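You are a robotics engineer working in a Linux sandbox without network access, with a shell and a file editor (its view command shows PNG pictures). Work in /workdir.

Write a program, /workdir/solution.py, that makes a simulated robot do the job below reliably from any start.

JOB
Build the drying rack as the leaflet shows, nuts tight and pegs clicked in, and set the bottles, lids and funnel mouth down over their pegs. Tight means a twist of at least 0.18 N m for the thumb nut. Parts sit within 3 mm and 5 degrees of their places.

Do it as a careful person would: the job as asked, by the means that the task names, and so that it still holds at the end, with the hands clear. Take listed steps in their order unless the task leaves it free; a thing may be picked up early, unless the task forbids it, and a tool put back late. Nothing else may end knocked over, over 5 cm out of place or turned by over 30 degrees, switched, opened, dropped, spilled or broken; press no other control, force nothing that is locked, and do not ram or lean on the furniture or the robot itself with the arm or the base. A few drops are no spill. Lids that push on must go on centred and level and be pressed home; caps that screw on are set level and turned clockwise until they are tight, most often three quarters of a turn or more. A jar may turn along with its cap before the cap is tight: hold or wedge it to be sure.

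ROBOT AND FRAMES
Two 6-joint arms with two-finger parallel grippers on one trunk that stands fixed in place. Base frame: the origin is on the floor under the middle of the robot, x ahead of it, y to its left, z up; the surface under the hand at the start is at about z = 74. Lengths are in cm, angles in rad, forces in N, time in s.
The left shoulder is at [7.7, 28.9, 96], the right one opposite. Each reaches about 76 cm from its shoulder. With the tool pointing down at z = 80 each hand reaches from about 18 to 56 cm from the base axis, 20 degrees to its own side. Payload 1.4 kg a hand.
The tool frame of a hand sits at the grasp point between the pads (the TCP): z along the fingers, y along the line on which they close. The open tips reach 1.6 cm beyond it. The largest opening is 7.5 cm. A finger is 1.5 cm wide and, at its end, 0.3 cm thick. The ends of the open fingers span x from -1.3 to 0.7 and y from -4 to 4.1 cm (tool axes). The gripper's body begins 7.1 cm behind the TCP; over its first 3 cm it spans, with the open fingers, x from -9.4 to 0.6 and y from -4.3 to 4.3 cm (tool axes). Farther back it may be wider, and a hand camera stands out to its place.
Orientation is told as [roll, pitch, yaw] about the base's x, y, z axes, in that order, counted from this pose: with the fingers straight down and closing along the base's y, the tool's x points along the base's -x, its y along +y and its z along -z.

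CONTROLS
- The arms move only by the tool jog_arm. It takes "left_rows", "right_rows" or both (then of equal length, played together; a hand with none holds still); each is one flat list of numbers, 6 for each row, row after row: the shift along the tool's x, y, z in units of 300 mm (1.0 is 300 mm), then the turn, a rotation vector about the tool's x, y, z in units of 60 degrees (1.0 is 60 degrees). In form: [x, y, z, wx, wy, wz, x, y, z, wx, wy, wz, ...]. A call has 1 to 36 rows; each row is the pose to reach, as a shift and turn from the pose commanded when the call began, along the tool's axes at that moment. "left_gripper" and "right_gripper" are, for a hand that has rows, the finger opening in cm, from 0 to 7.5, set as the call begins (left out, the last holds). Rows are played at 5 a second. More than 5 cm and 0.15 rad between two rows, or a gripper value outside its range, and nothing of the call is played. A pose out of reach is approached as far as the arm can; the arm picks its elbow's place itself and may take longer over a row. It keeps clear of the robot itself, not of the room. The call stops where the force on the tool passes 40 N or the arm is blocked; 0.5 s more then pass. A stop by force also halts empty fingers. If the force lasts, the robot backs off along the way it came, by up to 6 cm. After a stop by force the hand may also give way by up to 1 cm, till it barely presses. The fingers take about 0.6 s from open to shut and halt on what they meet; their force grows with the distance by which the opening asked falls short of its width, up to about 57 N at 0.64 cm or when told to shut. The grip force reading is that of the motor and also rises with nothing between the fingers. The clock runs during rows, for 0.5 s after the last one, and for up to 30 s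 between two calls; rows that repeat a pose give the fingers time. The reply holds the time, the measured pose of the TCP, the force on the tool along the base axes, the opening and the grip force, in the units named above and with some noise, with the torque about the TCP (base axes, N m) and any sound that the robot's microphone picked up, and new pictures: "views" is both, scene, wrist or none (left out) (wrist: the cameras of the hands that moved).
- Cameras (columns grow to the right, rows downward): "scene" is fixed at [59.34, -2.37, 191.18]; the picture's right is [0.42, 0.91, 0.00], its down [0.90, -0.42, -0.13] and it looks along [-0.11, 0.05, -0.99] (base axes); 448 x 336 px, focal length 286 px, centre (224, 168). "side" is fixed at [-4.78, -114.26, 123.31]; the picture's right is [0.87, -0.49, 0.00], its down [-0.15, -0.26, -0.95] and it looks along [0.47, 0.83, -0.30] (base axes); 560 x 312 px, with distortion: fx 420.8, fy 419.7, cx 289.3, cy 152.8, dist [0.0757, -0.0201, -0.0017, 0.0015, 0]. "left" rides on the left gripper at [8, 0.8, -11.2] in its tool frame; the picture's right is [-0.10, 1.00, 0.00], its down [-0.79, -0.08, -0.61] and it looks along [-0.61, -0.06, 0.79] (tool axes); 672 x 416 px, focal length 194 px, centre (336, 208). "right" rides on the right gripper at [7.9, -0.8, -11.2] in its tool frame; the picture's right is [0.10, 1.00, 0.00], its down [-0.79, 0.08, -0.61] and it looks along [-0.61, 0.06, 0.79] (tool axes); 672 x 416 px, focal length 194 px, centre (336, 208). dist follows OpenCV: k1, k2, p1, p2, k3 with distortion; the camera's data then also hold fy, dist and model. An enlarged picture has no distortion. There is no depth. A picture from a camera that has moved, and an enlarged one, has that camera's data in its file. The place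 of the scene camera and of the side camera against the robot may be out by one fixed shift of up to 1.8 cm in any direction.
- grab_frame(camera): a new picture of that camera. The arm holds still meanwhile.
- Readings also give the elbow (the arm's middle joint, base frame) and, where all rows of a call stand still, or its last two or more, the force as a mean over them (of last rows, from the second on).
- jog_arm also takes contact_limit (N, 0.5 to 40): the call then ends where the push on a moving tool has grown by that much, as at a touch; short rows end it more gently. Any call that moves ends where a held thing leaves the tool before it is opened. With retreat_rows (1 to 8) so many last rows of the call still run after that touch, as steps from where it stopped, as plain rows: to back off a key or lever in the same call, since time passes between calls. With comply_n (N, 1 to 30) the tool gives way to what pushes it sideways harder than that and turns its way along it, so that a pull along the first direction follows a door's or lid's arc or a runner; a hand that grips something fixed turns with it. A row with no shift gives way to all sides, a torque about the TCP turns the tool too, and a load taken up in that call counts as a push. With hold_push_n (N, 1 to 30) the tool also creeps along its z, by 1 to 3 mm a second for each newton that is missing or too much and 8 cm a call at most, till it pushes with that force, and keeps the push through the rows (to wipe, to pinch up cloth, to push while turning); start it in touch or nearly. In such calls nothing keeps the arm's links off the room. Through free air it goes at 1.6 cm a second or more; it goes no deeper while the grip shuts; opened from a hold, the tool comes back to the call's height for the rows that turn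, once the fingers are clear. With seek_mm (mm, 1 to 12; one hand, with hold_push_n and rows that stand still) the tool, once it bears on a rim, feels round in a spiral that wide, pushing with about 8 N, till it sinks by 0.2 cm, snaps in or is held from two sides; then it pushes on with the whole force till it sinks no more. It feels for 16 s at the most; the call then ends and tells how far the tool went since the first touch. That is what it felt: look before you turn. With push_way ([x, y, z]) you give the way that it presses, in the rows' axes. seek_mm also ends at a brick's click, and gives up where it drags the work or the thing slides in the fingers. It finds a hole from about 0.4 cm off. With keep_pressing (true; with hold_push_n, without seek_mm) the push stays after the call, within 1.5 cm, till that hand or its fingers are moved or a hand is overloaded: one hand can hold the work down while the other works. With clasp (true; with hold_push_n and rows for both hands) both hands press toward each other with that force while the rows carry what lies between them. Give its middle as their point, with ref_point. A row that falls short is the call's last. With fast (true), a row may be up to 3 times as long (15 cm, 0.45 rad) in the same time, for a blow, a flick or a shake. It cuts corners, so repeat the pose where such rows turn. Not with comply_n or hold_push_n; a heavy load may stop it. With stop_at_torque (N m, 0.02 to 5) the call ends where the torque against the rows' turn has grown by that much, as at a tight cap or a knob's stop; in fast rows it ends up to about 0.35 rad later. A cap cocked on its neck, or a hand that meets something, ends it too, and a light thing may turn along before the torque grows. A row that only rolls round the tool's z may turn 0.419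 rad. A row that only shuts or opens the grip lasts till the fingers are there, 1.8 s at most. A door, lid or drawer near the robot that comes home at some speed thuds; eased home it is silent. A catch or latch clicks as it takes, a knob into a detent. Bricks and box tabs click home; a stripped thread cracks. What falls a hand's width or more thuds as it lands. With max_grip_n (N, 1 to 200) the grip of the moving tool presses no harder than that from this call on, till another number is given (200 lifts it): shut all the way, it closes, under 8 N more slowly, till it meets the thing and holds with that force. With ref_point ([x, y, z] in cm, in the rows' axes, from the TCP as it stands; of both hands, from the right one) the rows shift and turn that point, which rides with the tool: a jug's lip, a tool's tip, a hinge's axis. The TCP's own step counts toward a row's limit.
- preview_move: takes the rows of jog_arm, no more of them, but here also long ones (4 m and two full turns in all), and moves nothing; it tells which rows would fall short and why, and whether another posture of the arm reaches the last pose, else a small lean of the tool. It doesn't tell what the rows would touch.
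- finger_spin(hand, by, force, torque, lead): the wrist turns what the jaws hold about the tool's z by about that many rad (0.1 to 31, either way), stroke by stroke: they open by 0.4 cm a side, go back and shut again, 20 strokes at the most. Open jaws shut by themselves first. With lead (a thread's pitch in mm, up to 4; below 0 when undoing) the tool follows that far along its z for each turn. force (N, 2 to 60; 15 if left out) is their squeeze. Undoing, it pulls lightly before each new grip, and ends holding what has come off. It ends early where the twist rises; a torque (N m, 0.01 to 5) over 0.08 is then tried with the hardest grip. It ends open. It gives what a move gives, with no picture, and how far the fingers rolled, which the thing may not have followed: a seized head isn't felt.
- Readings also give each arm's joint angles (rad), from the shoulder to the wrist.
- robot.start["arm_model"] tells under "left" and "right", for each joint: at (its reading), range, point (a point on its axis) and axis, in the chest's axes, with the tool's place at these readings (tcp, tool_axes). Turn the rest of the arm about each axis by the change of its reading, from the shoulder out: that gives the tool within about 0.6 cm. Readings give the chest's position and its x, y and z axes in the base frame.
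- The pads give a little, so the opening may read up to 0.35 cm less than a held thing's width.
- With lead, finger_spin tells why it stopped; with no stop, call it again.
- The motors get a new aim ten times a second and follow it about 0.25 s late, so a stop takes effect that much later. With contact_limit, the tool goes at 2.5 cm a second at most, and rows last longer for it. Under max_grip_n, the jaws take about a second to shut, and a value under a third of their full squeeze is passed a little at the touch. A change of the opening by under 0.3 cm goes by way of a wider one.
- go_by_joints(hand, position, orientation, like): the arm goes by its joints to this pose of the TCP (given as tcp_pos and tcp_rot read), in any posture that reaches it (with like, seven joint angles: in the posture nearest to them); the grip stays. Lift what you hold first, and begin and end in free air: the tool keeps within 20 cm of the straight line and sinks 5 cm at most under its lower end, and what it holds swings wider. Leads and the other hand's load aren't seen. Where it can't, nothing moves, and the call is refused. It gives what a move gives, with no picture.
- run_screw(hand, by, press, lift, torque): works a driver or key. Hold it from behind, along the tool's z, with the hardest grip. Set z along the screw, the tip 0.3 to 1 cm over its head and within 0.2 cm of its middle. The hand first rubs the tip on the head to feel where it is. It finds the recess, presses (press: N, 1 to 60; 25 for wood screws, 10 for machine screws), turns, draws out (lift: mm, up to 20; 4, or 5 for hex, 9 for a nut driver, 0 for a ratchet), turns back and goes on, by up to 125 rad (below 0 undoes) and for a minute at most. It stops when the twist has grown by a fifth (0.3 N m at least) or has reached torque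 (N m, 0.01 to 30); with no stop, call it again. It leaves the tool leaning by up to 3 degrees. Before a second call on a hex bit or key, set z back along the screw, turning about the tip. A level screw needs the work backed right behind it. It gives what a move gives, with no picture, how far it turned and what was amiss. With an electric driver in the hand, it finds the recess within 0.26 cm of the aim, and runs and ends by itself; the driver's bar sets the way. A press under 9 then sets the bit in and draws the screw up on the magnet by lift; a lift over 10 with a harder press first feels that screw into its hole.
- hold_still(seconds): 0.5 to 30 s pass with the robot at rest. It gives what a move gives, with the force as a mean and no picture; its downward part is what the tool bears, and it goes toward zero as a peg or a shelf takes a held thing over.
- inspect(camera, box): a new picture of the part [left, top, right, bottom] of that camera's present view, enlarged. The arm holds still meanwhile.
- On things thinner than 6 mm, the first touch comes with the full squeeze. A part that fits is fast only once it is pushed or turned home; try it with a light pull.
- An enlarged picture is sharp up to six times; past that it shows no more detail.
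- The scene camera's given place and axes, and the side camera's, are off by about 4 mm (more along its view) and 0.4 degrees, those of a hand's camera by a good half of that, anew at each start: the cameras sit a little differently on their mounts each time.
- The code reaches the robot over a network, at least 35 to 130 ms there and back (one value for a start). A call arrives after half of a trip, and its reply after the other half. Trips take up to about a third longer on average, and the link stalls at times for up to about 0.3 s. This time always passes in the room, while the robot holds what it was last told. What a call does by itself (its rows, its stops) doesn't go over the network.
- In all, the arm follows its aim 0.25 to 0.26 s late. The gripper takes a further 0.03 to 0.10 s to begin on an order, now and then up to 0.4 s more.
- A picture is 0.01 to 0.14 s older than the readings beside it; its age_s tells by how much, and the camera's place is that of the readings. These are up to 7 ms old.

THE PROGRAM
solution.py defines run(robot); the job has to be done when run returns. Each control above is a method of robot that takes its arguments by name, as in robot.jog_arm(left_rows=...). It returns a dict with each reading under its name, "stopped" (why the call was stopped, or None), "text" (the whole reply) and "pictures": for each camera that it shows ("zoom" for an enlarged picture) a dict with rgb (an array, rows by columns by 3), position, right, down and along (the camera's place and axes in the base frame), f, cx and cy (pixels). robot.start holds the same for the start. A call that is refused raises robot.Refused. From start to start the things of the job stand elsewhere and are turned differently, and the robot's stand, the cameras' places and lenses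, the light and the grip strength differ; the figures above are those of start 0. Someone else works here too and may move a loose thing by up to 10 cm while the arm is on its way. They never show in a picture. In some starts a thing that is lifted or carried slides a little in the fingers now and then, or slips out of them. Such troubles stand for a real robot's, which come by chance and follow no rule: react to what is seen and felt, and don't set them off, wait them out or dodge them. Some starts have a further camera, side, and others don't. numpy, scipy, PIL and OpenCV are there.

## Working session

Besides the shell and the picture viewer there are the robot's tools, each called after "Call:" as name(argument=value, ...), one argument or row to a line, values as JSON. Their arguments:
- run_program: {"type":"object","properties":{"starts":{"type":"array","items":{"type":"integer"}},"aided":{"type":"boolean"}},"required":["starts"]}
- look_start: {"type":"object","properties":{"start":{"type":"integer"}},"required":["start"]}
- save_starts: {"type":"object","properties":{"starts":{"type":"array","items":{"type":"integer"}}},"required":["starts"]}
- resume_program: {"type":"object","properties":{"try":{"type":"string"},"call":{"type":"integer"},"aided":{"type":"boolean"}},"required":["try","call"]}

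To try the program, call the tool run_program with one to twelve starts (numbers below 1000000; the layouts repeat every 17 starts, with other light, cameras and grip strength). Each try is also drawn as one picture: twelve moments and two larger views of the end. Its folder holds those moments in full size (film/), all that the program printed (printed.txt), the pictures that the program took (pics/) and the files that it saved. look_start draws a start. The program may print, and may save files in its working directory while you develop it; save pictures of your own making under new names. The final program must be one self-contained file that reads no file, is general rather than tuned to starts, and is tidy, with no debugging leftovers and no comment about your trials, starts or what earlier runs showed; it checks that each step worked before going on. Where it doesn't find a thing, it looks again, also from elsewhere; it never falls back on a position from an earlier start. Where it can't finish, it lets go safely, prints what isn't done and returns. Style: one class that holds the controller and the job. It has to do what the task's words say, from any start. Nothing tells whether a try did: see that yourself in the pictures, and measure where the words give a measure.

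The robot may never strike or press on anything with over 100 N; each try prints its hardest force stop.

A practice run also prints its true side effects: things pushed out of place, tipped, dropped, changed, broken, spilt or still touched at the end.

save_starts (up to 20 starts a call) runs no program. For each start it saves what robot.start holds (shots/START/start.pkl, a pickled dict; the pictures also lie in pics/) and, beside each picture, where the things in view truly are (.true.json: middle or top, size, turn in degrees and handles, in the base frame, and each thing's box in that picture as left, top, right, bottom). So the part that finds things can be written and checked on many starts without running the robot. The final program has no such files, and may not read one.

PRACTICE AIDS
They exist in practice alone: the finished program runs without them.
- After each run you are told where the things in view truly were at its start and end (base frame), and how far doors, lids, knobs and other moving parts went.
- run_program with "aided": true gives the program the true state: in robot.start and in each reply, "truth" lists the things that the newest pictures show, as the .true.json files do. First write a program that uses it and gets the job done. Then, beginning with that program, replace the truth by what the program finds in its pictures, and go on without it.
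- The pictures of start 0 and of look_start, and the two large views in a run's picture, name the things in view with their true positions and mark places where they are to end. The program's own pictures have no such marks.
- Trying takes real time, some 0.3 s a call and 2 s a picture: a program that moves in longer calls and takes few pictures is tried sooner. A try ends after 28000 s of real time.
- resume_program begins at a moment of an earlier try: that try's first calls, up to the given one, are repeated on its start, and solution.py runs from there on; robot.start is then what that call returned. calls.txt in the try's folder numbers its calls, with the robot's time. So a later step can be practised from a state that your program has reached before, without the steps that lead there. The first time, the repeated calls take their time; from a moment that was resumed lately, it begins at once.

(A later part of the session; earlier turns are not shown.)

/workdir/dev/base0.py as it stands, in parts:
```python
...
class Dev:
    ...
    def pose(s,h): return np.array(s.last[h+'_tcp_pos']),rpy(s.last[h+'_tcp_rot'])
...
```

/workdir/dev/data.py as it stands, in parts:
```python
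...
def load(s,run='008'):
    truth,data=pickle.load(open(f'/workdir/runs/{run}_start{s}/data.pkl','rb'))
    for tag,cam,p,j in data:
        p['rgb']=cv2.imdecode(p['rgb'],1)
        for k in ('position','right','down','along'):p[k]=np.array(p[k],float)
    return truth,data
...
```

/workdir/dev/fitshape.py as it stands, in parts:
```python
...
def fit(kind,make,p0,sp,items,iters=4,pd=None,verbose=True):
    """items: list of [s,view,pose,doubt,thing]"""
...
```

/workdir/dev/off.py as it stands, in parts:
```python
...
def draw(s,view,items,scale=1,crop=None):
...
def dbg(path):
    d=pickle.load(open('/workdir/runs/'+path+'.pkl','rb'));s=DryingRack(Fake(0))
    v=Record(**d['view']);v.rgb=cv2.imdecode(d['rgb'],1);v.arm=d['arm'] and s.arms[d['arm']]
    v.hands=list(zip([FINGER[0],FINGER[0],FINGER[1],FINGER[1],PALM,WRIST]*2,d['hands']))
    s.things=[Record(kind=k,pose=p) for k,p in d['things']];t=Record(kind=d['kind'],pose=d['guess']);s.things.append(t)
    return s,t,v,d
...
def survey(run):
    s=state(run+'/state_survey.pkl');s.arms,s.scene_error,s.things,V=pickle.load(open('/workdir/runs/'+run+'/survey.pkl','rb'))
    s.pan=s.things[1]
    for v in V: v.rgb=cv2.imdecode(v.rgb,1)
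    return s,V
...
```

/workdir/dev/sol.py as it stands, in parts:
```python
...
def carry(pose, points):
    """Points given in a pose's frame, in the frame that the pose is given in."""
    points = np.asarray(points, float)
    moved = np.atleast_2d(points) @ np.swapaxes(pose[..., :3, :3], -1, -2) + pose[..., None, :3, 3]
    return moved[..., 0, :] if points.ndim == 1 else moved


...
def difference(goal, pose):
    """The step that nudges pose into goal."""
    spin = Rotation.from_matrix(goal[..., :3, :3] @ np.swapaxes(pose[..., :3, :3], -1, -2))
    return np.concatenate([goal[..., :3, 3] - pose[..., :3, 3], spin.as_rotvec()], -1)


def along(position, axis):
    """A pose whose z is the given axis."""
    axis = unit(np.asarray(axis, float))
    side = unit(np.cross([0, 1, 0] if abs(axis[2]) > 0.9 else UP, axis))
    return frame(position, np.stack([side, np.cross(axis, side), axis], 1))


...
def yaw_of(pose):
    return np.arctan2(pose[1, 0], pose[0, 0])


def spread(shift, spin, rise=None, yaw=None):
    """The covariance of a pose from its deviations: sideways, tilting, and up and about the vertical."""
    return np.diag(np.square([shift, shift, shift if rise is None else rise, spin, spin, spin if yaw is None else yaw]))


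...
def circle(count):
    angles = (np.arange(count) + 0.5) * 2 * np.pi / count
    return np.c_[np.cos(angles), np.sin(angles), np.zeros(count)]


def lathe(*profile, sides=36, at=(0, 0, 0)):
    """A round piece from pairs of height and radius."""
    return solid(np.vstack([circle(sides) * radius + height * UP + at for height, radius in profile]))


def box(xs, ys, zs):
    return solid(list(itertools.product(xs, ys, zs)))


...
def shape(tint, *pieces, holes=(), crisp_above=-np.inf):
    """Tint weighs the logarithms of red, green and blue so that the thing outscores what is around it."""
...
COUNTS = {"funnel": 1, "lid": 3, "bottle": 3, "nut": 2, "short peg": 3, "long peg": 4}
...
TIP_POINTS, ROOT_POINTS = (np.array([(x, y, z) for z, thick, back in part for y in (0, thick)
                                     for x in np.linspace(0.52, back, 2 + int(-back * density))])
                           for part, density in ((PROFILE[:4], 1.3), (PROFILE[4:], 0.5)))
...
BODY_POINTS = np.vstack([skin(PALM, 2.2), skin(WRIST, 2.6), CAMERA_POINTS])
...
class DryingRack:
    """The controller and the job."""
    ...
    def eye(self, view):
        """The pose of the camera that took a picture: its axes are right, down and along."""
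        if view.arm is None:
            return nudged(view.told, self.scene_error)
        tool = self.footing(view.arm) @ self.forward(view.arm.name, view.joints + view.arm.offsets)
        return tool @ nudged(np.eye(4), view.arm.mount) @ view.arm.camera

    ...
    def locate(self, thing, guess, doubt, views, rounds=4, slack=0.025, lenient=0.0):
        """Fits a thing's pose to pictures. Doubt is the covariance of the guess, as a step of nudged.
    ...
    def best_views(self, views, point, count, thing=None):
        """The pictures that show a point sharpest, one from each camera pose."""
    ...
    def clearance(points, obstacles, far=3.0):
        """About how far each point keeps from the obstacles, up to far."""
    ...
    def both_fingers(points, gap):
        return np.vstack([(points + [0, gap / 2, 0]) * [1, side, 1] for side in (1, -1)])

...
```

View /tmp/m.png

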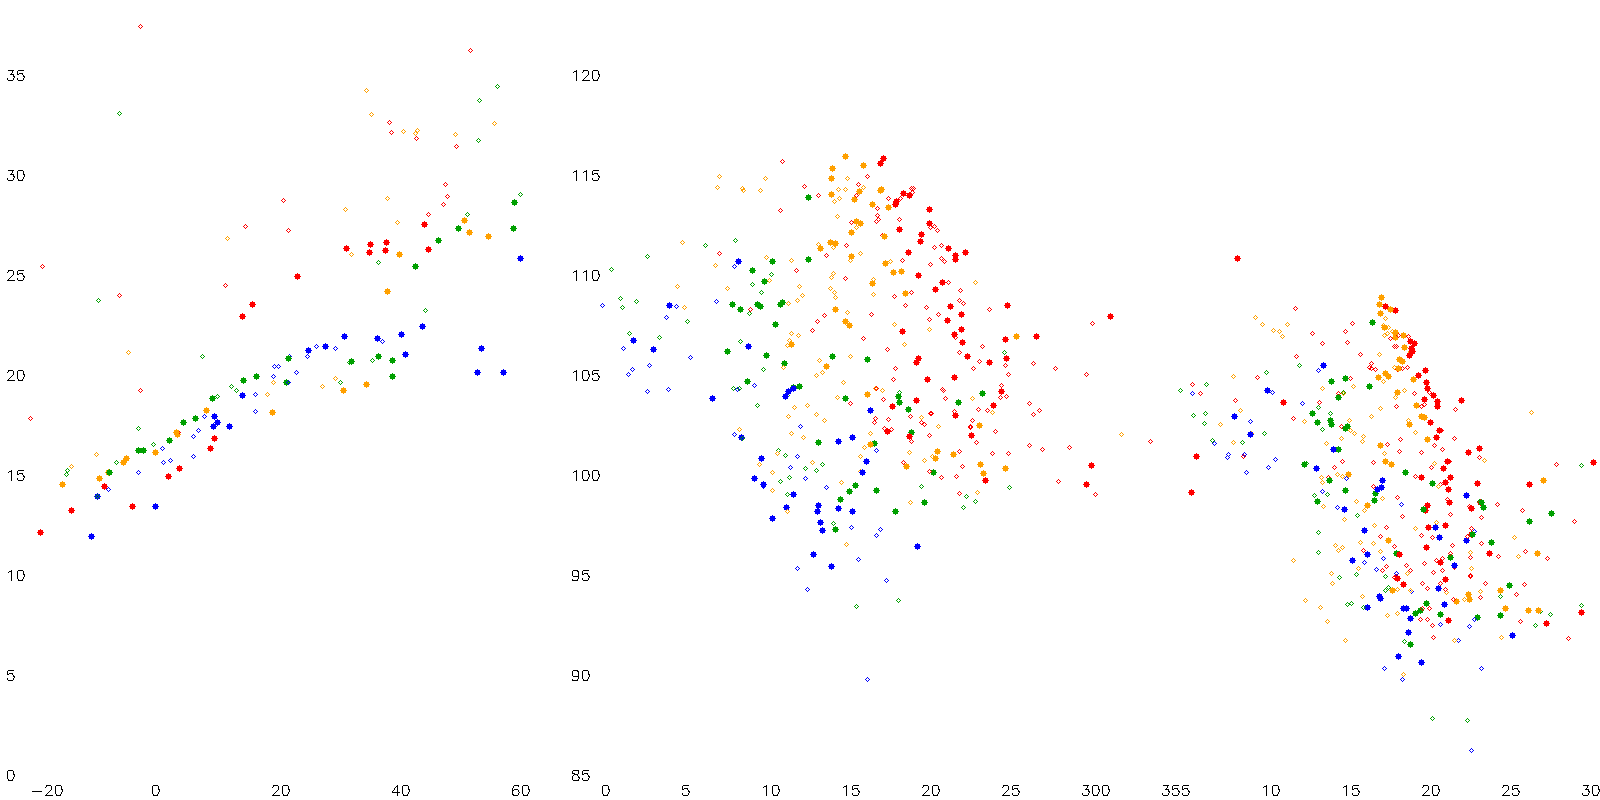

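```bash
cd /workdir; cat > /tmp/p.py <<'E'
from off import *
B=pickle.load(open('/tmp/B.pkl','rb'))
im=np.full((800,1600,3),255,np.uint8)
for n,j,F,Tb,m in B:
    c=(255,0,0) if abs(j[5])<.05 else (0,160,0) if abs(j[5])<.7 else (0,0,255)
    p=carry(Tb,[8.2,0,-12])*m;r=np.hypot(p[0]-6,p[1]-30)
    cv2.circle(im,(int(50+r*16),int(780-(p[2]-72)*20)),2,c,-1)
    cv2.circle(im,(int(600+p[0]*16),int(780-(p[2]-72)*20)),2,c,-1)
    cv2.circle(im,(int(1150+p[0]*13),int(780-(p[1]+2)*13)),2,c,-1 if p[2]<91 else 1)
for v in range(0,40,5):
    cv2.putText(im,str(72+v),(5,780-v*20),0,.5,(0,0,0));cv2.putText(im,str(v*1.5),(1110,int(780-(v*1.5+2)*13)),0,.5,(0,0,0))
    for off,k in ((50,16),(600,16),(1150,13)): cv2.putText(im,str(v),(off+v*k,795),0,.5,(0,0,0))
cv2.imwrite('/tmp/m.png',im[...,::-1])
E
dev/py /tmp/p.py
```

```text
(no output)
```

View /tmp/m.png

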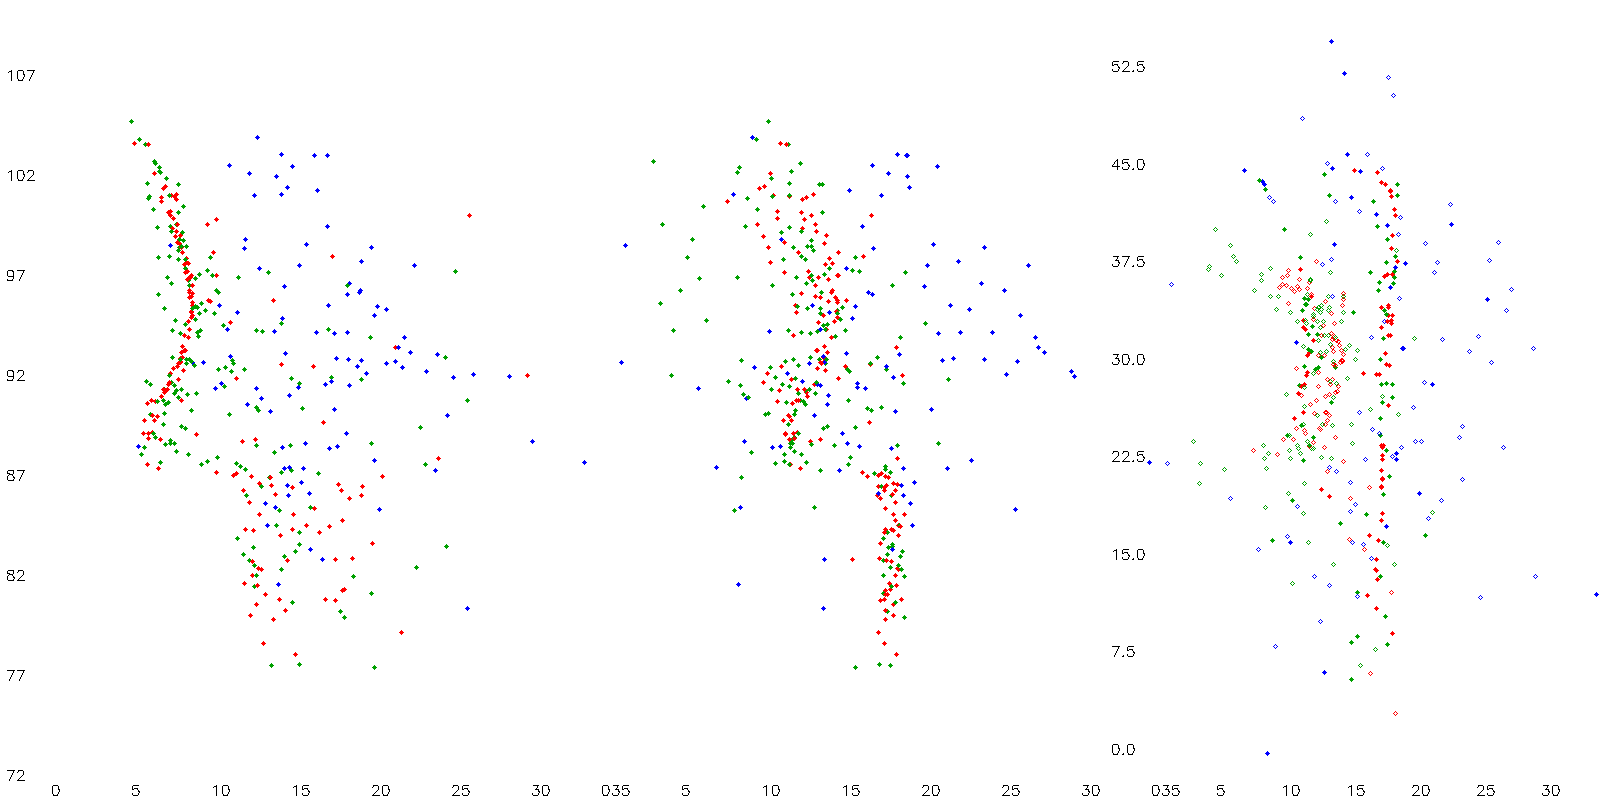

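```bash
cd /workdir; cat > /tmp/p.py <<'E'
from off import *
B=pickle.load(open('/tmp/B.pkl','rb'))
P=[box((-15, 15.3), (-41.5, 41.5), (70, 85))]+[lathe((85,5.5),(96,6),(104,4),sides=12,at=(6,y,0)) for y in (-30,30)]
pts=np.vstack([BODY_POINTS,DryingRack.both_fingers(np.vstack([TIP_POINTS[::3],ROOT_POINTS]),7.5)])
C=[]
for n,j,F,Tb,m in B:
    c=DryingRack.clearance(carry(Tb,pts),[(p,np.eye(4)) for p in P],20);C.append(c.min())
    if c.min()>2.2: print(n,np.degrees(j).round(),Tb[:3,3]*m,round(c.min(),1),pts[c.argmin()],carry(Tb,pts[c.argmin()])*m)
print(np.percentile(C,[5,25,50,75,85,90,95]))
E
dev/py /tmp/p.py | tail -50
```

```text
left [ 45.  44.  68. -83.   9.  66.] [27.14 60.12 77.35] 3 [ -1.31  -1.03 -19.  ] [18.66 45.3  85.85]
[0. 0. 1. 1. 1. 1. 1.]
```

```bash
cd /workdir; sed -i 's/for p in P\],20)/for p in P],20.)/; s/c.min()>2.2/c.min()>1.8/' /tmp/p.py; dev/py /tmp/p.py | tail -30 | cut -c1-150
```

```text
left [ 47.   4.  62. -18.   0.   0.] [28.11 53.68 81.62] 2.2 [  9.8   1.9 -12.1] [16.22 43.73 83.98]
left [ 58.   5.  58.  23.  -1. -32.] [18.09 44.53 79.1 ] 2.0 [ 0.6  4.3 -7. ] [13.48 43.53 85.85]
left [ 49.  15.  62. -28.   0.  -0.] [27.4  54.32 77.66] 2.0 [  9.8   0.  -12.1] [17.3  42.84 80.58]
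left [ 45.  44.  68. -83.   9.  66.] [27.14 60.12 77.35] 3.8 [ -1.31  -1.03 -19.  ] [18.66 45.3  85.85]
left [ 46. -38.  65.  35.   7.  36.] [15.71 46.33 88.62] 2.1 [ 0.52 -3.75  1.6 ] [16.51 43.55 85.7 ]
left [52. 12. 52. -2.  7. -3.] [24.08 56.04 79.73] 2.0 [  9.8   0.  -12.1] [16.69 43.54 85.35]
left [21. -5. 45. 59. -1.  1.] [19.35 34.83 88.16] 1.8 [  9.8   0.  -12.1] [ 11.87  32.42 101.6 ]
left [ 46.  13.  62. -27.  21.  -7.] [24.46 56.99 79.52] 2.0 [  8.6   1.9 -13.2] [16.96 43.46 83.07]
left [ 64.   5.  49.  39.   1. -50.] [17.39 46.2  82.08] 2.0 [ 0.52  5.95 -4.6 ] [12.34 43.5  86.98]
left [ 47.  -1.  62. -16.   0.  -0.] [28.22 53.72 83.69] 2.2 [  9.8   1.9 -12.1] [16.25 43.72 85.42]
right [-58.  -4.  52.  37.   1.  51.] [20.04 45.62 84.17] 1.9 [ 0.52 -4.95 -2.2 ] [15.39 43.38 85.91]
right [-46.  -2.  62. -14.   0.  -0.] [28.56 53.12 83.89] 1.9 [  9.8  -1.9 -12.1] [16.4  43.38 85.71]
right [-70.   6.  62.  15.  14.  34.] [18.48 45.5  78.72] 1.9 [ 0.52 -6.15 -7.  ] [10.92 43.43 83.78]
right [-52. -36.  75.   5.   0.  -0.] [20.31 48.64 86.8 ] 2.4 [  8.6   0.  -13.2] [10.89 36.37 89.8 ]
right [-65.  15.  38.  53.  -2.  57.] [16.86 46.32 83.05] 2.2 [ 0.52 -3.75  1.6 ] [13.76 43.67 82.55]
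right [-49.   5.  42.  57.  -0.  -0.] [16.11 41.75 86.44] 2.0 [ 0.52 -3.75  1.6 ] [12.7  43.52 85.01]
[-0.89  0.44  1.08  1.3   1.43  1.51  1.66]
```

```bash
cd /workdir; cat > /tmp/p.py <<'E'
from off import *
ims=[]
for run in ('034_start13','034_start5'):
    s,V=survey(run)
    for t in [t for t in s.things if t.kind=='bottle'][:1]:
        print(t.pose[:3,3])
        for v in s.best_views(V,carry(t.pose,[0,0,4.4]),4,t):
            r=s.locate(t,t.pose,spread(.3,.02),[v],4,.015,.6);print(round(r.score,2),difference(r.pose,t.pose)*[1,1,1,57,57,57])
            ims.append(draw(s,v,[(t,r.pose)],3,390))
cv2.imwrite('/tmp/m.png',np.vstack([np.hstack(ims[:4]),np.hstack(ims[4:])])[...,::-1])
E
dev/py /tmp/p.py
```

```text
[ 35.52 -43.54  76.66]
0.48 [-0.01 -0.08  0.11 -0.09  0.93 -0.11]
0.42 [-0.08  0.17  0.07  0.01  0.22 -0.45]
0.7 [ 0.01 -0.06 -0.24 -0.01 -1.14  0.29]
0.55 [ 0.06 -0.17 -0.09 -0.04 -0.27  0.2 ]
[ 28.75 -38.01  76.71]
0.54 [-0.04  0.01  0.13  0.05  0.69 -0.11]
0.55 [ 0.05  0.   -0.05 -0.27  0.11 -0.33]
0.5 [-0.12  0.04 -0.1  -0.05  0.4   0.18]
0.61 [ 0.09 -0.23 -0.16  0.04  0.11  0.27]
```

View /tmp/m.png

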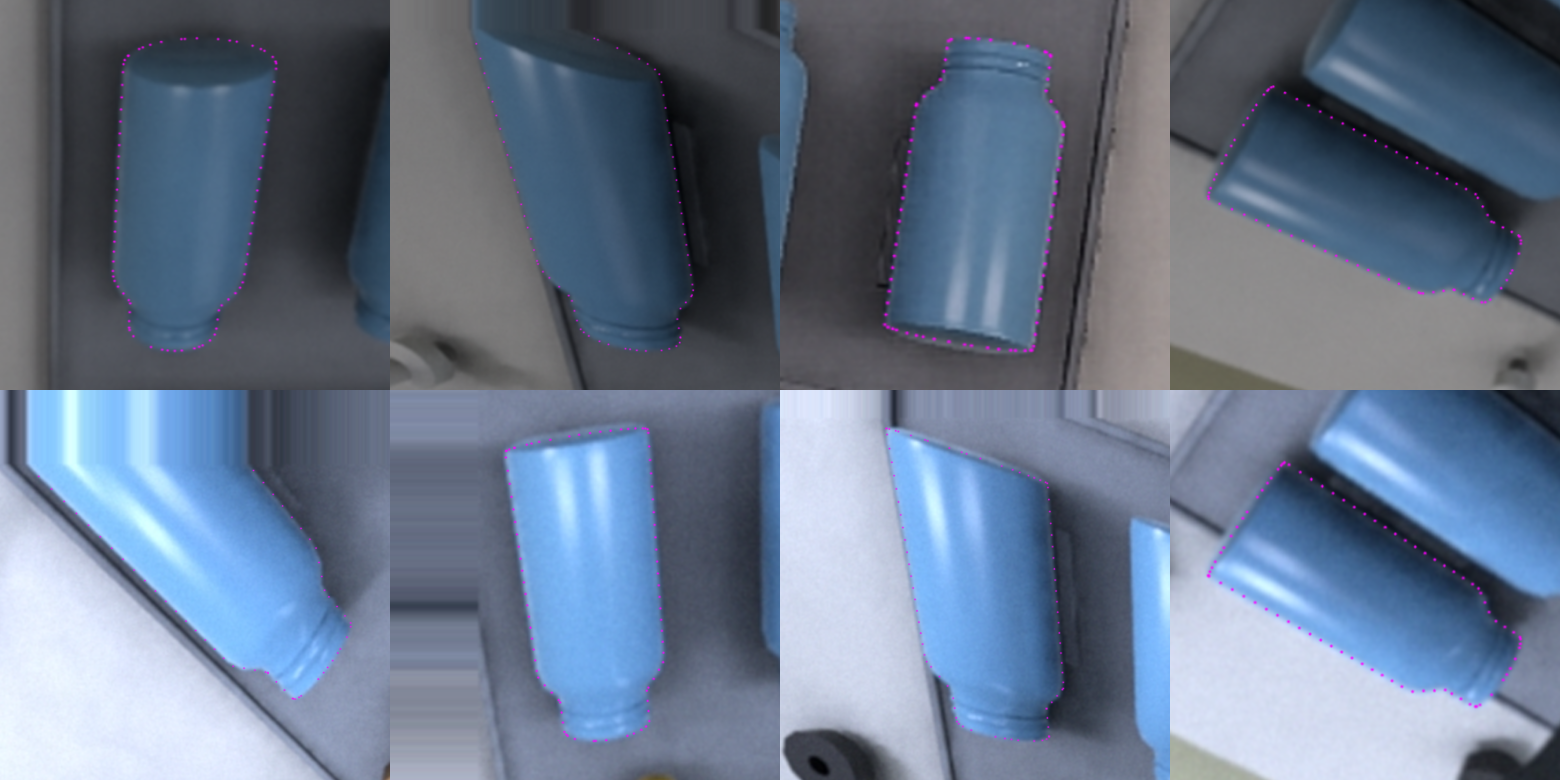

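```bash
cd /workdir; cat > /tmp/ff.py <<'E'
from fitshape import *
items=[]
for run in ('034_start13','034_start5','034_start0'):
    s,V=survey(run)
    for t in [t for t in s.things if t.kind=='bottle']:
        for v in s.best_views(V,carry(t.pose,[0,0,4.4]),4,t):
            p=along(np.r_[t.pose[:2,3],76.7],t.pose[:3,2]*[1,1,0])
            items.append([s,v,p,spread(.25,.004,.12,.02),t])
def make(r0,h0,h1,r1,r2,L,dome): return shape([-2.5,.5,2],lathe((0,r0),(h0+.1,r0)),lathe((h0,r0),(h1,r1),(L,r2),(L+max(dome,.01),r2-.3)))
p=fit('bottle',make,[1.48,1.1,2.03,2.1,2.1,8.65,.1],[.2,.3,.3,.2,.2,.3,.2],items,5)
for n in ('099','100','102','104','107'):
    s,t,v,d=dbg('035_start13/dbg/'+n)
    r=s.locate(t,d['pose'],spread(.3,.02),[v],5,.015,.6);print(n,round(d['score'],2),round(r.score,2),difference(r.pose,d['pose'])*[1,1,1,57,57,57],r.pose[:3,3])
E
dev/py /tmp/ff.py
```

```text
bottle [1.487 1.069 2.053 2.125 2.121 8.662 0.117] n 2816 mad 0.363
bottle [1.487 1.056 2.046 2.131 2.124 8.661 0.132] n 2780 mad 0.227
bottle [1.486 1.05  2.043 2.131 2.125 8.655 0.137] n 2787 mad 0.212
bottle [1.486 1.044 2.043 2.132 2.126 8.651 0.143] n 2777 mad 0.216
bottle [1.485 1.034 2.048 2.132 2.126 8.647 0.146] n 2779 mad 0.216
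   sd [0.006 0.021 0.019 0.004 0.004 0.013 0.011]
099 0.42 0.44 [-0.04  0.    0.    0.05 -0.17 -0.01] [ 35.85 -43.88  76.49]
100 0.52 0.52 [-0.04 -0.02 -0.06  0.25  0.35 -0.13] [ 36.12 -43.91  76.34]
102 0.76 0.77 [-0.   -0.07  0.05 -0.46  0.03  0.04] [46.87  6.2  83.74]
104 0.75 0.73 [ 0.01 -0.03  0.05 -0.22 -0.1   0.01] [47.12  6.54 78.19]
107 0.71 0.71 [-0.04 -0.04  0.01 -0.24  0.24  0.14] [46.91  6.55 76.49]
```

```bash
cd /workdir; grep -n "STEP 9" -A32 runs/034_start0/out.txt | cut -c1-150 | grep -v "travel\|funnel\|lid\|bottle" | head -40; echo; grep -n "STEP 9" -A14 runs/034_start5/out.txt | cut -c1-150 | grep -v "travel\|True\|False\|again\|SAVED" | head -50; grep -n "STEP 3" -A12 runs/034_start13/out.txt | cut -c1-150 | grep -v "True\|False\|again\|SAVED" | head -30
```

```text
384:[1155s #631] STEP 9 short peg
385-[1155s #631] MISHAP no short peg was found within reach
389-[1227s #701] again deck 0.362 [ 0.02 0.1 0.11 0. -0. 0. ]
390-[1227s #701] again block 0.559 [-0. -0.02 -0.11 0. 0. -0. ]
399-[1227s #701] short peg True [68. -9.] [68.24 -8.92 74.07] [-0. 0. 1.] 5 417 0.11 0.11
400-[1227s #701] short peg True [70.5 60.25] [70.31 60.06 73.95] [-0. -0. 1.] 5 414 0.05 0.05
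401-[1227s #701] short peg True [ 74.5 -60.25] [ 74.44 -59.75 73.98] [0. 0. 1.] 5 417 0.02 0.02
402-[1227s #701] short peg True [ 12. -53.] [ 12.22 -53.41 74.05] [ 0. -0. 1.] 2 170 0.01 0.01
403-[1227s #701] short peg True [ 42.75 -22.5 ] [ 42.93 -23.05 73.97] [0. 0. 1.] 4 271 0.01 0.01
404-[1227s #701] short peg False [68. -9.] [ 68.21 -10.6 75.02] [ 0.04 1. -0.05] 5 358 0.39 0.35
405-[1227s #701] short peg False [70.5 60.25] [69.49 59.6 75.12] [ 0.86 0.49 -0.13] 5 277 0.1 0.06
406-[1227s #701] short peg False [ 74.5 -60.25] [ 72.51 -60.45 75.25] [ 1. -0.02 0.01] 5 313 0.03 -0.01
407-[1227s #701] short peg False [ 12. -53.] [ 12.58 -54.61 75.13] [ 0.03 1. -0. ] 2 166 0.04 -0.0
408-[1227s #701] short peg False [ 42.75 -22.5 ] [ 42.17 -21.43 75.72] [ 0.45 -0.89 0.03] 4 262 0.02 -0.02
409-[1227s #701] short peg True [63.75 55.5 ] [64.04 55.1 75.6 ] [ 0. -0. 1.] 5 415 0.02 0.02
410-[1227s #701] short peg True [57.5 -6.75] [57.45 -6.28 76.82] [0. 0. 1.] 5 387 0.02 0.02
411-[1227s #701] short peg True [57.25 21. ] [57.45 21.07 76.79] [0. 0. 1.] 5 415 0.01 0.01
412-[1227s #701] short peg False [63.75 55.5 ] [62.99 54.04 75.64] [0.9 0.42 0.02] 5 318 0.09 0.05
413-[1227s #701] short peg False [57.5 -6.75] [57.27 -8.57 77.47] [ 0.55 0.84 -0.04] 5 308 0.03 -0.01
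414-[1227s #701] short peg False [57.25 21. ] [57.3 22.4 77.28] [ 0.56 -0.82 -0.04] 5 321 0.03 -0.01
415-[1227s #701] SAVED stock3 call 701
416:[1227s #701] STEP 9 short peg
417-[1227s #701] MISHAP no short peg was found within reach
420-[1305s #768] again deck 0.361 [-0.01 -0. 0.05 0. -0. 0. ]
421-[1305s #768] again block 0.584 [0.01 0. 0.02 0. 0. 0. ]
429-[1305s #768] short peg True [68. -9.] [68.24 -8.98 74.06] [0. 0. 1.] 5 418 0.11 0.11
430-[1305s #768] short peg True [ 66.5 -78. ] [ 65.97 -78.1 73.98] [-0. -0. 1.] 4 348 0.01 0.01
431-[1305s #768] short peg True [ 62.75 -70. ] [ 63.35 -69.63 74.61] [0. 0. 1.] 5 429 0.01 0.01
432-[1305s #768] short peg True [ 58. -76.] [ 57.59 -76.27 74.61] [-0. -0. 1.] 5 440 0.01 0.01
433-[1305s #768] short peg True [ 38.5 -22.5] [ 38.79 -22.96 74.06] [ 0. -0. 1.] 5 305 0.02 0.02
434-[1305s #768] short peg True [ 42.5 -22.25] [ 42.84 -22.41 74.58] [0. 0. 1.] 5 353 0.01 0.01
435-[1305s #768] short peg True [ 42.75 -30.25] [ 42.47 -30.21 74.01] [ 0. -0. 1.] 4 251 0.01 0.01
436-[1305s #768] short peg True [ 38.5 -30.25] [ 38.37 -30.28 73.94] [-0. -0. 1.] 4 254 0.02 0.02
437-[1305s #768] short peg False [68. -9.] [ 68.22 -10.62 75.12] [ 0.03 1. -0.06] 5 382 0.4 0.36
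438-[1305s #768] short peg False [ 66.5 -78. ] [ 65.33 -76.75 75.2 ] [ 0.48 -0.88 -0. ] 4 215 0.01 -0.03
439-[1305s #768] short peg False [ 62.75 -70. ] [ 64.46 -70.1 75.18] [-0.99 0.13 -0.01] 5 461 0.01 -0.03
440-[1305s #768] short peg False [ 58. -76.] [ 59.08 -75.64 75.28] [-0.8 -0.6 0. ] 5 382 0.03 -0.01
441-[1305s #768] short peg False [ 38.5 -22.5] [ 39.68 -22.81 75.5 ] [-1. -0.01 -0.03] 5 346 0.03 -0.01
442-[1305s #768] short peg False [ 42.5 -22.25] [ 42.22 -21.54 75.35] [-0.04 -1. -0.02] 5 262 0.02 -0.02
443-[1305s #768] short peg False [ 42.75 -30.25] [ 41.9 -31.56 75.19] [0.48 0.88 0.01] 4 245 0.03 -0.01

300:[1001s #551] STEP 9 short peg
301-[1001s #551] move short peg right 1.6 final [ 53.69 -27.58 74.25] [[ 0. 0. -1. ] [-0.05 0. 3.65]]
303-[1007s #553] (80) examine short peg score 0.58 76 moved [ 0.19 -0.06 -0.37 -0.85 0.74 26.95]
304-[1010s #556] (81) examine short peg score 0.53 75 moved [ 0.11 0.02 -0.05 -0. 0.01 26.95]
305-[1013s #559] at grasp [-0.51 0.07 -0.43 0.07 0.67 0.18]
306-[1013s #559] MISHAP the hand is kept off the short peg
--
337:[1081s #629] STEP 9 short peg
338-[1081s #629] move short peg right 1.8 final [ 53.67 -27.65 74.27] [[ 0.26 0. -0.97] [-0.33 0. 3.85]]
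340-[1105s #631] (82) examine short peg score 0.57 79 moved [ 0.01 0.08 -0.36 -0.63 0.17 -2.81]
341-[1108s #634] (83) examine short peg score 0.51 80 moved [-0.05 -0.07 -0.01 0.01 0.08 -2.8 ]
342-[1109s #635] at grasp [ 0.1 0.06 -0. 0.01 -0.31 -0.23]
343-[1111s #637] shut 0.72 0.84
344-[1114s #639] (84) gauge short peg score 0.58 54 moved [ 0.19 -0.18 -0.03 -0.35 0.21 -0. ]
345-[1114s #639] move short peg right 0.0 final [ 53.71 -27.96 77.36] [[ 0.27 0. -0.96] [-0.47 0.01 3.94]]
347-[1121s #643] (85) gauge short peg score 0.56 54 moved [-0.08 -0.08 0.11 -0.05 0.33 -0.34]
348-[1121s #643] (86) rack deck score 0.39 145 moved [-0.16 -0.1 0.06 0.5 0.31 -0.04]
349-[1121s #643] (87) rack deck score 0.4 147 moved [-0.11 -0.1 -0.04 -0.1 0.16 -0.28]
350-[1121s #643] MISHAP the rack is not where it was
--
369:[1205s #719] STEP 9 short peg
370-[1205s #719] move short peg right 2.0 final [ 53.45 -27.57 74.11] [[-0.26 0. -0.97] [ 0.24 0. 3.88]]
372-[1224s #721] (89) examine short peg score 0.64 74 moved [ 0.02 0.04 -0.17 -0.12 0.46 71.69]
373-[1226s #724] (90) examine short peg score 0.64 74 moved [ 0.1 -0.02 -0.04 0.01 -0. 71.7 ]
374-[1230s #727] at grasp [ 0.11 -0.01 0.45 -0.29 -0.4 0.14]
375-[1230s #727] MISHAP the hand is kept off the short peg
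--
409:[1300s #797] STEP 9 short peg
410-[1300s #797] move short peg right 2.3 final [ 53.43 -27.57 74.28] [[ 0.5 0. -0.87] [-0.91 0. 3.78]]
412-[1324s #799] (91) examine short peg score 0.64 78 moved [-0.16 -0. -0.23 -0.42 0.84 -2.91]
413-[1327s #802] (92) examine short peg score 0.47 78 moved [ 0. 0.02 -0.03 0.04 0.04 -2.91]
414-[1330s #805] at grasp [-0.18 0.03 -0.09 -0.03 0.38 0.17]
415-[1333s #807] shut 0.7 0.84
416-[1335s #809] (93) gauge short peg score 0.58 66 moved [ 0.21 0.03 0.11 0.23 -0.7 0.14]
417-[1335s #809] move short peg right 0.1 final [ 53.49 -27.51 77.6 ] [[ 0.51 0. -0.86] [-0.63 0. 4.03]]
419-[1342s #813] (94) gauge short peg score 0.52 66 moved [-0.12 -0.12 0.11 -0.04 0.04 0.11]
420-[1342s #813] (95) rack deck score 0.36 179 moved [-0.17 -0.12 -0.02 -0.33 -0.12 -0.33]
421-[1342s #813] (96) rack deck score 0.36 174 moved [-0.17 -0.12 -0.03 -0.34 -0.07 -0.31]
422-[1342s #813] MISHAP the rack is not where it was
--
454:[1421s #889] STEP 9 short peg
455-[1421s #889] move short peg right 2.4 final [ 53.37 -27.59 74.29] [[ 0.71 0. -0.71] [-0.78 0. 3.86]]
457-[1445s #891] (98) examine short peg score 0.64 78 moved [-0.22 0.04 -0.19 -0.41 0.76 -2.89]
458-[1448s #894] (99) examine short peg score 0.47 78 moved [-0.01 0.01 0.05 -0.05 0.02 -2.89]
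459-[1449s #895] at grasp [ 0.03 0.03 0.09 0.04 -0.37 -0.06]
460-[1452s #897] shut 0.68 0.84
461-[1454s #899] (100) gauge short peg score 0.42 84 moved [-0.06 -0.01 0.04 0.44 -0.09 0.06]
462-[1454s #899] move short peg right 0.1 final [ 53.03 -27.54 77.53] [[ 0.71 -0. -0.7 ] [-0.51 0.03 3.86]]
464-[1460s #903] (101) gauge short peg score 0.41 84 moved [-0.08 -0.09 0.02 -0.51 0.25 -0.01]
465-[1460s #903] (102) rack deck score 0.41 164 moved [-0.14 0.01 -0.01 0.03 -0.11 -0.01]
247:[814s #450] STEP 3 long peg
248-[814s #450] move long peg left 0.3 final [ 22.7 -12.55 74.27] [[ 0.13 0. -0.99] [-0.27 0. 3.69]]
249-[814s #450] travel left 3 2.0 [-71. 49. -25. 58. -0. 9.]
250-[824s #452] unsteady [0.05 0.2 0. ]
251-[825s #454] (36) examine long peg score 0.42 87 moved [ 0. -0.09 -0.21 -1.01 -1.08 83.14]
252-[828s #456] STOP None | ["left hand out of reach, approached as far as the arm can: row 5 (row 5: the arm would meet the robot's body; short by 1.
253-[828s #456] MISHAP a pose was out of reach
254-[832s #459] travel left 1 2.0 [ 66. -14. 20. 72. -0. 0.]
255-[865s #497] travel left 1 2.0 [ 66. -14. 20. 72. -0. -0.]
256-[896s #526] travel right 1 2.0 [-66. -14. 20. 72. -0. 0.]
--
301:[901s #527] STEP 3 long peg
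302-[901s #527] move long peg left 0.4 final [ 22.67 -12.53 74.16] [[ 0.38 0. -0.92] [-0.31 0. 4.49]]
303-[901s #527] travel left 1 2.0 [-70. 33. 3. 30. -4. 9.]
304-[937s #529] (37) examine long peg score 0.38 90 moved [-0.01 -0.04 -0.05 -0.09 0.02 83.16]
305-[940s #532] (38) examine long peg score 0.38 97 moved [ 0.04 0.01 -0.01 0.14 -0.03 83.16]
306-[944s #535] at grasp [-0.18 0.31 -0.29 0.44 0.19 0.18]
307-[944s #535] MISHAP the hand is kept off the long peg
308-[947s #537] travel left 2 2.0 [ 66. -14. 20. 72. -0. -0.]
309-[980s #575] travel left 1 2.0 [ 66. -14. 20. 72. -0. -0.]
310-[1010s #604] travel right 1 2.0 [-66. -14. 20. 72. -0. -0.]
--
400:[1014s #605] STEP 3 long peg
401-[1014s #605] move long peg right 0.5 final [ 58.25 -33.48 74.79] [[ 0.5 0. -0.87] [-0.32 0. 4.45]]
402-[1014s #605] travel right 1 2.0 [ -4. 46. -17. 36. 0. 2.]
403-[1049s #607] (39) examine long peg score 0.44 95 moved [ 0.2 -0.05 -0.19 0.12 0.33 3.79]
404-[1052s #610] (40) examine long peg score 0.5 98 moved [ 0.07 0.01 -0.04 -0.02 -0.11 3.79]
405-[1054s #611] at grasp [-0.13 0.08 0.01 -0.14 0.08 0.05]
406-[1056s #613] shut 0.72 0.86
407-[1058s #615] (41) gauge long peg score 0.31 70 moved [ 0.02 -0.06 -0.02 0.46 -0.43 -0.16]
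```

```bash
cd /workdir; cat > /tmp/p.py <<'E'
from off import *
s,V=survey('034_start0')
for t in s.things: print(t.kind,t.pose[:3,3],t.pose[:3,2] if t.kind in COUNTS else round(np.degrees(yaw_of(t.pose))))
E
dev/py /tmp/p.py; sed -n '556,560p' runs/034_start5/calls.txt | cut -c1-200; ls runs/034_start5; ls runs/034_start0/film
```

```text
stand [0. 0. 0.] 0
pan [53.82  6.71 73.97] -90
deck [51.28 35.05 75.82] 0
block [ 53.77 -25.72  75.96] 0
tray [51.29 39.85 74.  ] 0
tray [ 51.07 -25.71  74.  ] 0
stud [53.79 -7.49 73.98] -90
stud [53.85 20.91 73.96] -90
leaflet [69.82  6.71 73.97] 0
funnel [65.01 56.92 74.04] [-0.02  0.02  1.  ]
lid [47.49 56.24 73.97] [-0.    0.01  1.  ]
lid [63.42 44.85 74.55] [0.   0.01 1.  ]
lid [41.96 45.45 74.56] [0.01 0.01 1.  ]
bottle [ 44.77 -33.5   76.75] [-1.   -0.   -0.01]
bottle [ 44.8  -25.87  76.76] [-1.    0.   -0.01]
bottle [ 44.83 -18.26  76.75] [-1.  0. -0.]
nut [ 70.04 -29.76  74.08] [ 0.02 -0.    1.  ]
nut [65.99 13.09 74.06] [ 0. -0.  1.]
short peg [34.6   5.97 74.18] [0.   0.01 1.  ]
short peg [ 40.23 -40.83  74.11] [0.   0.01 1.  ]
short peg [ 68.24 -10.62  75.09] [ 0.02  1.   -0.05]
long peg [ 35.34 -12.92  74.15] [ 0.01 -0.01  1.  ]
long peg [ 64.14 -41.84  74.1 ] [-0.  0.  1.]
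long peg [ 49.23 -42.67  74.2 ] [-0.01  0.01  1.  ]
long peg [ 73.57 -37.12  74.54] [ 0. -0.  1.]
556 1010.0 s inspect
557 1011.2 s jog_arm
558 1012.2 s jog_arm
559 1013.4 s jog_arm
560 1014.6 s jog_arm
calls.txt
dbg
film
film.png
out.txt
pics
printed.txt
solution.py
state_0.pkl
state_1.pkl
state_2.pkl
state_3.pkl
state_4.pkl
state_5.pkl
state_6.pkl
state_7.pkl
state_8.pkl
state_9.pkl
state_stock2.pkl
state_stock3.pkl
state_stock4.pkl
state_stock5.pkl
state_stock6.pkl
state_stock7.pkl
state_stock8.pkl
state_stock9.pkl
state_survey.pkl
stock2.pkl
stock3.pkl
stock4.pkl
stock5.pkl
stock6.pkl
stock7.pkl
stock8.pkl
stock9.pkl
survey.pkl
00_0s.png
01_44s.png
02_116s.png
03_194s.png
04_283s.png
05_444s.png
06_611s.png
07_883s.png
08_1039s.png
09_1227s.png
10_1405s.png
11_1712s.png
```

View /workdir/start0/pics/000_scene.png

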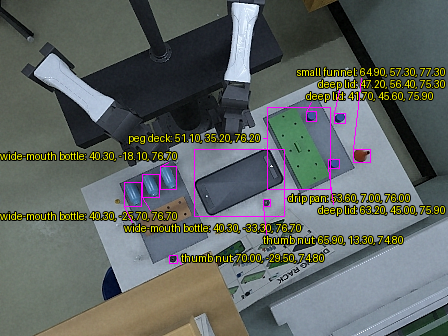

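```bash
cd /workdir; cat > /tmp/p.py <<'E'
from off import *
s,V=survey('034_start0')
t=[t for t in s.things if t.kind=='short peg'][2];L=[t for t in s.things if t.kind=='leaflet'][0]
ims=[]
for v in s.best_views(V,t.pose[:3,3],4,t):
    im=draw(s,v,[(t,t.pose),(L,L.pose)],1);ims.append(cv2.resize(im,(672,416)))
cv2.imwrite('/tmp/m.png',np.vstack([np.hstack(ims[:2]),np.hstack(ims[2:])])[...,::-1])
E
dev/py /tmp/p.py; grep -h leaflet runs/034_start*/out.txt
```

```text
[67s #70] leaflet [np.float64(0.02), np.float64(0.11), np.float64(0.39), np.float64(0.4), np.float64(0.07), np.float64(0.09)] [19.86 -6.5 0.03]
[68s #70] leaflet [np.float64(0.09), np.float64(0.11), np.float64(0.46), np.float64(0.46), np.float64(0.05), np.float64(0.1)] [20.96 2.82 0.01]
[68s #70] leaflet [np.float64(0.05), np.float64(0.09), np.float64(0.36), np.float64(0.36), np.float64(0.09), np.float64(0.07)] [19.85 -1.49 0.02]
```

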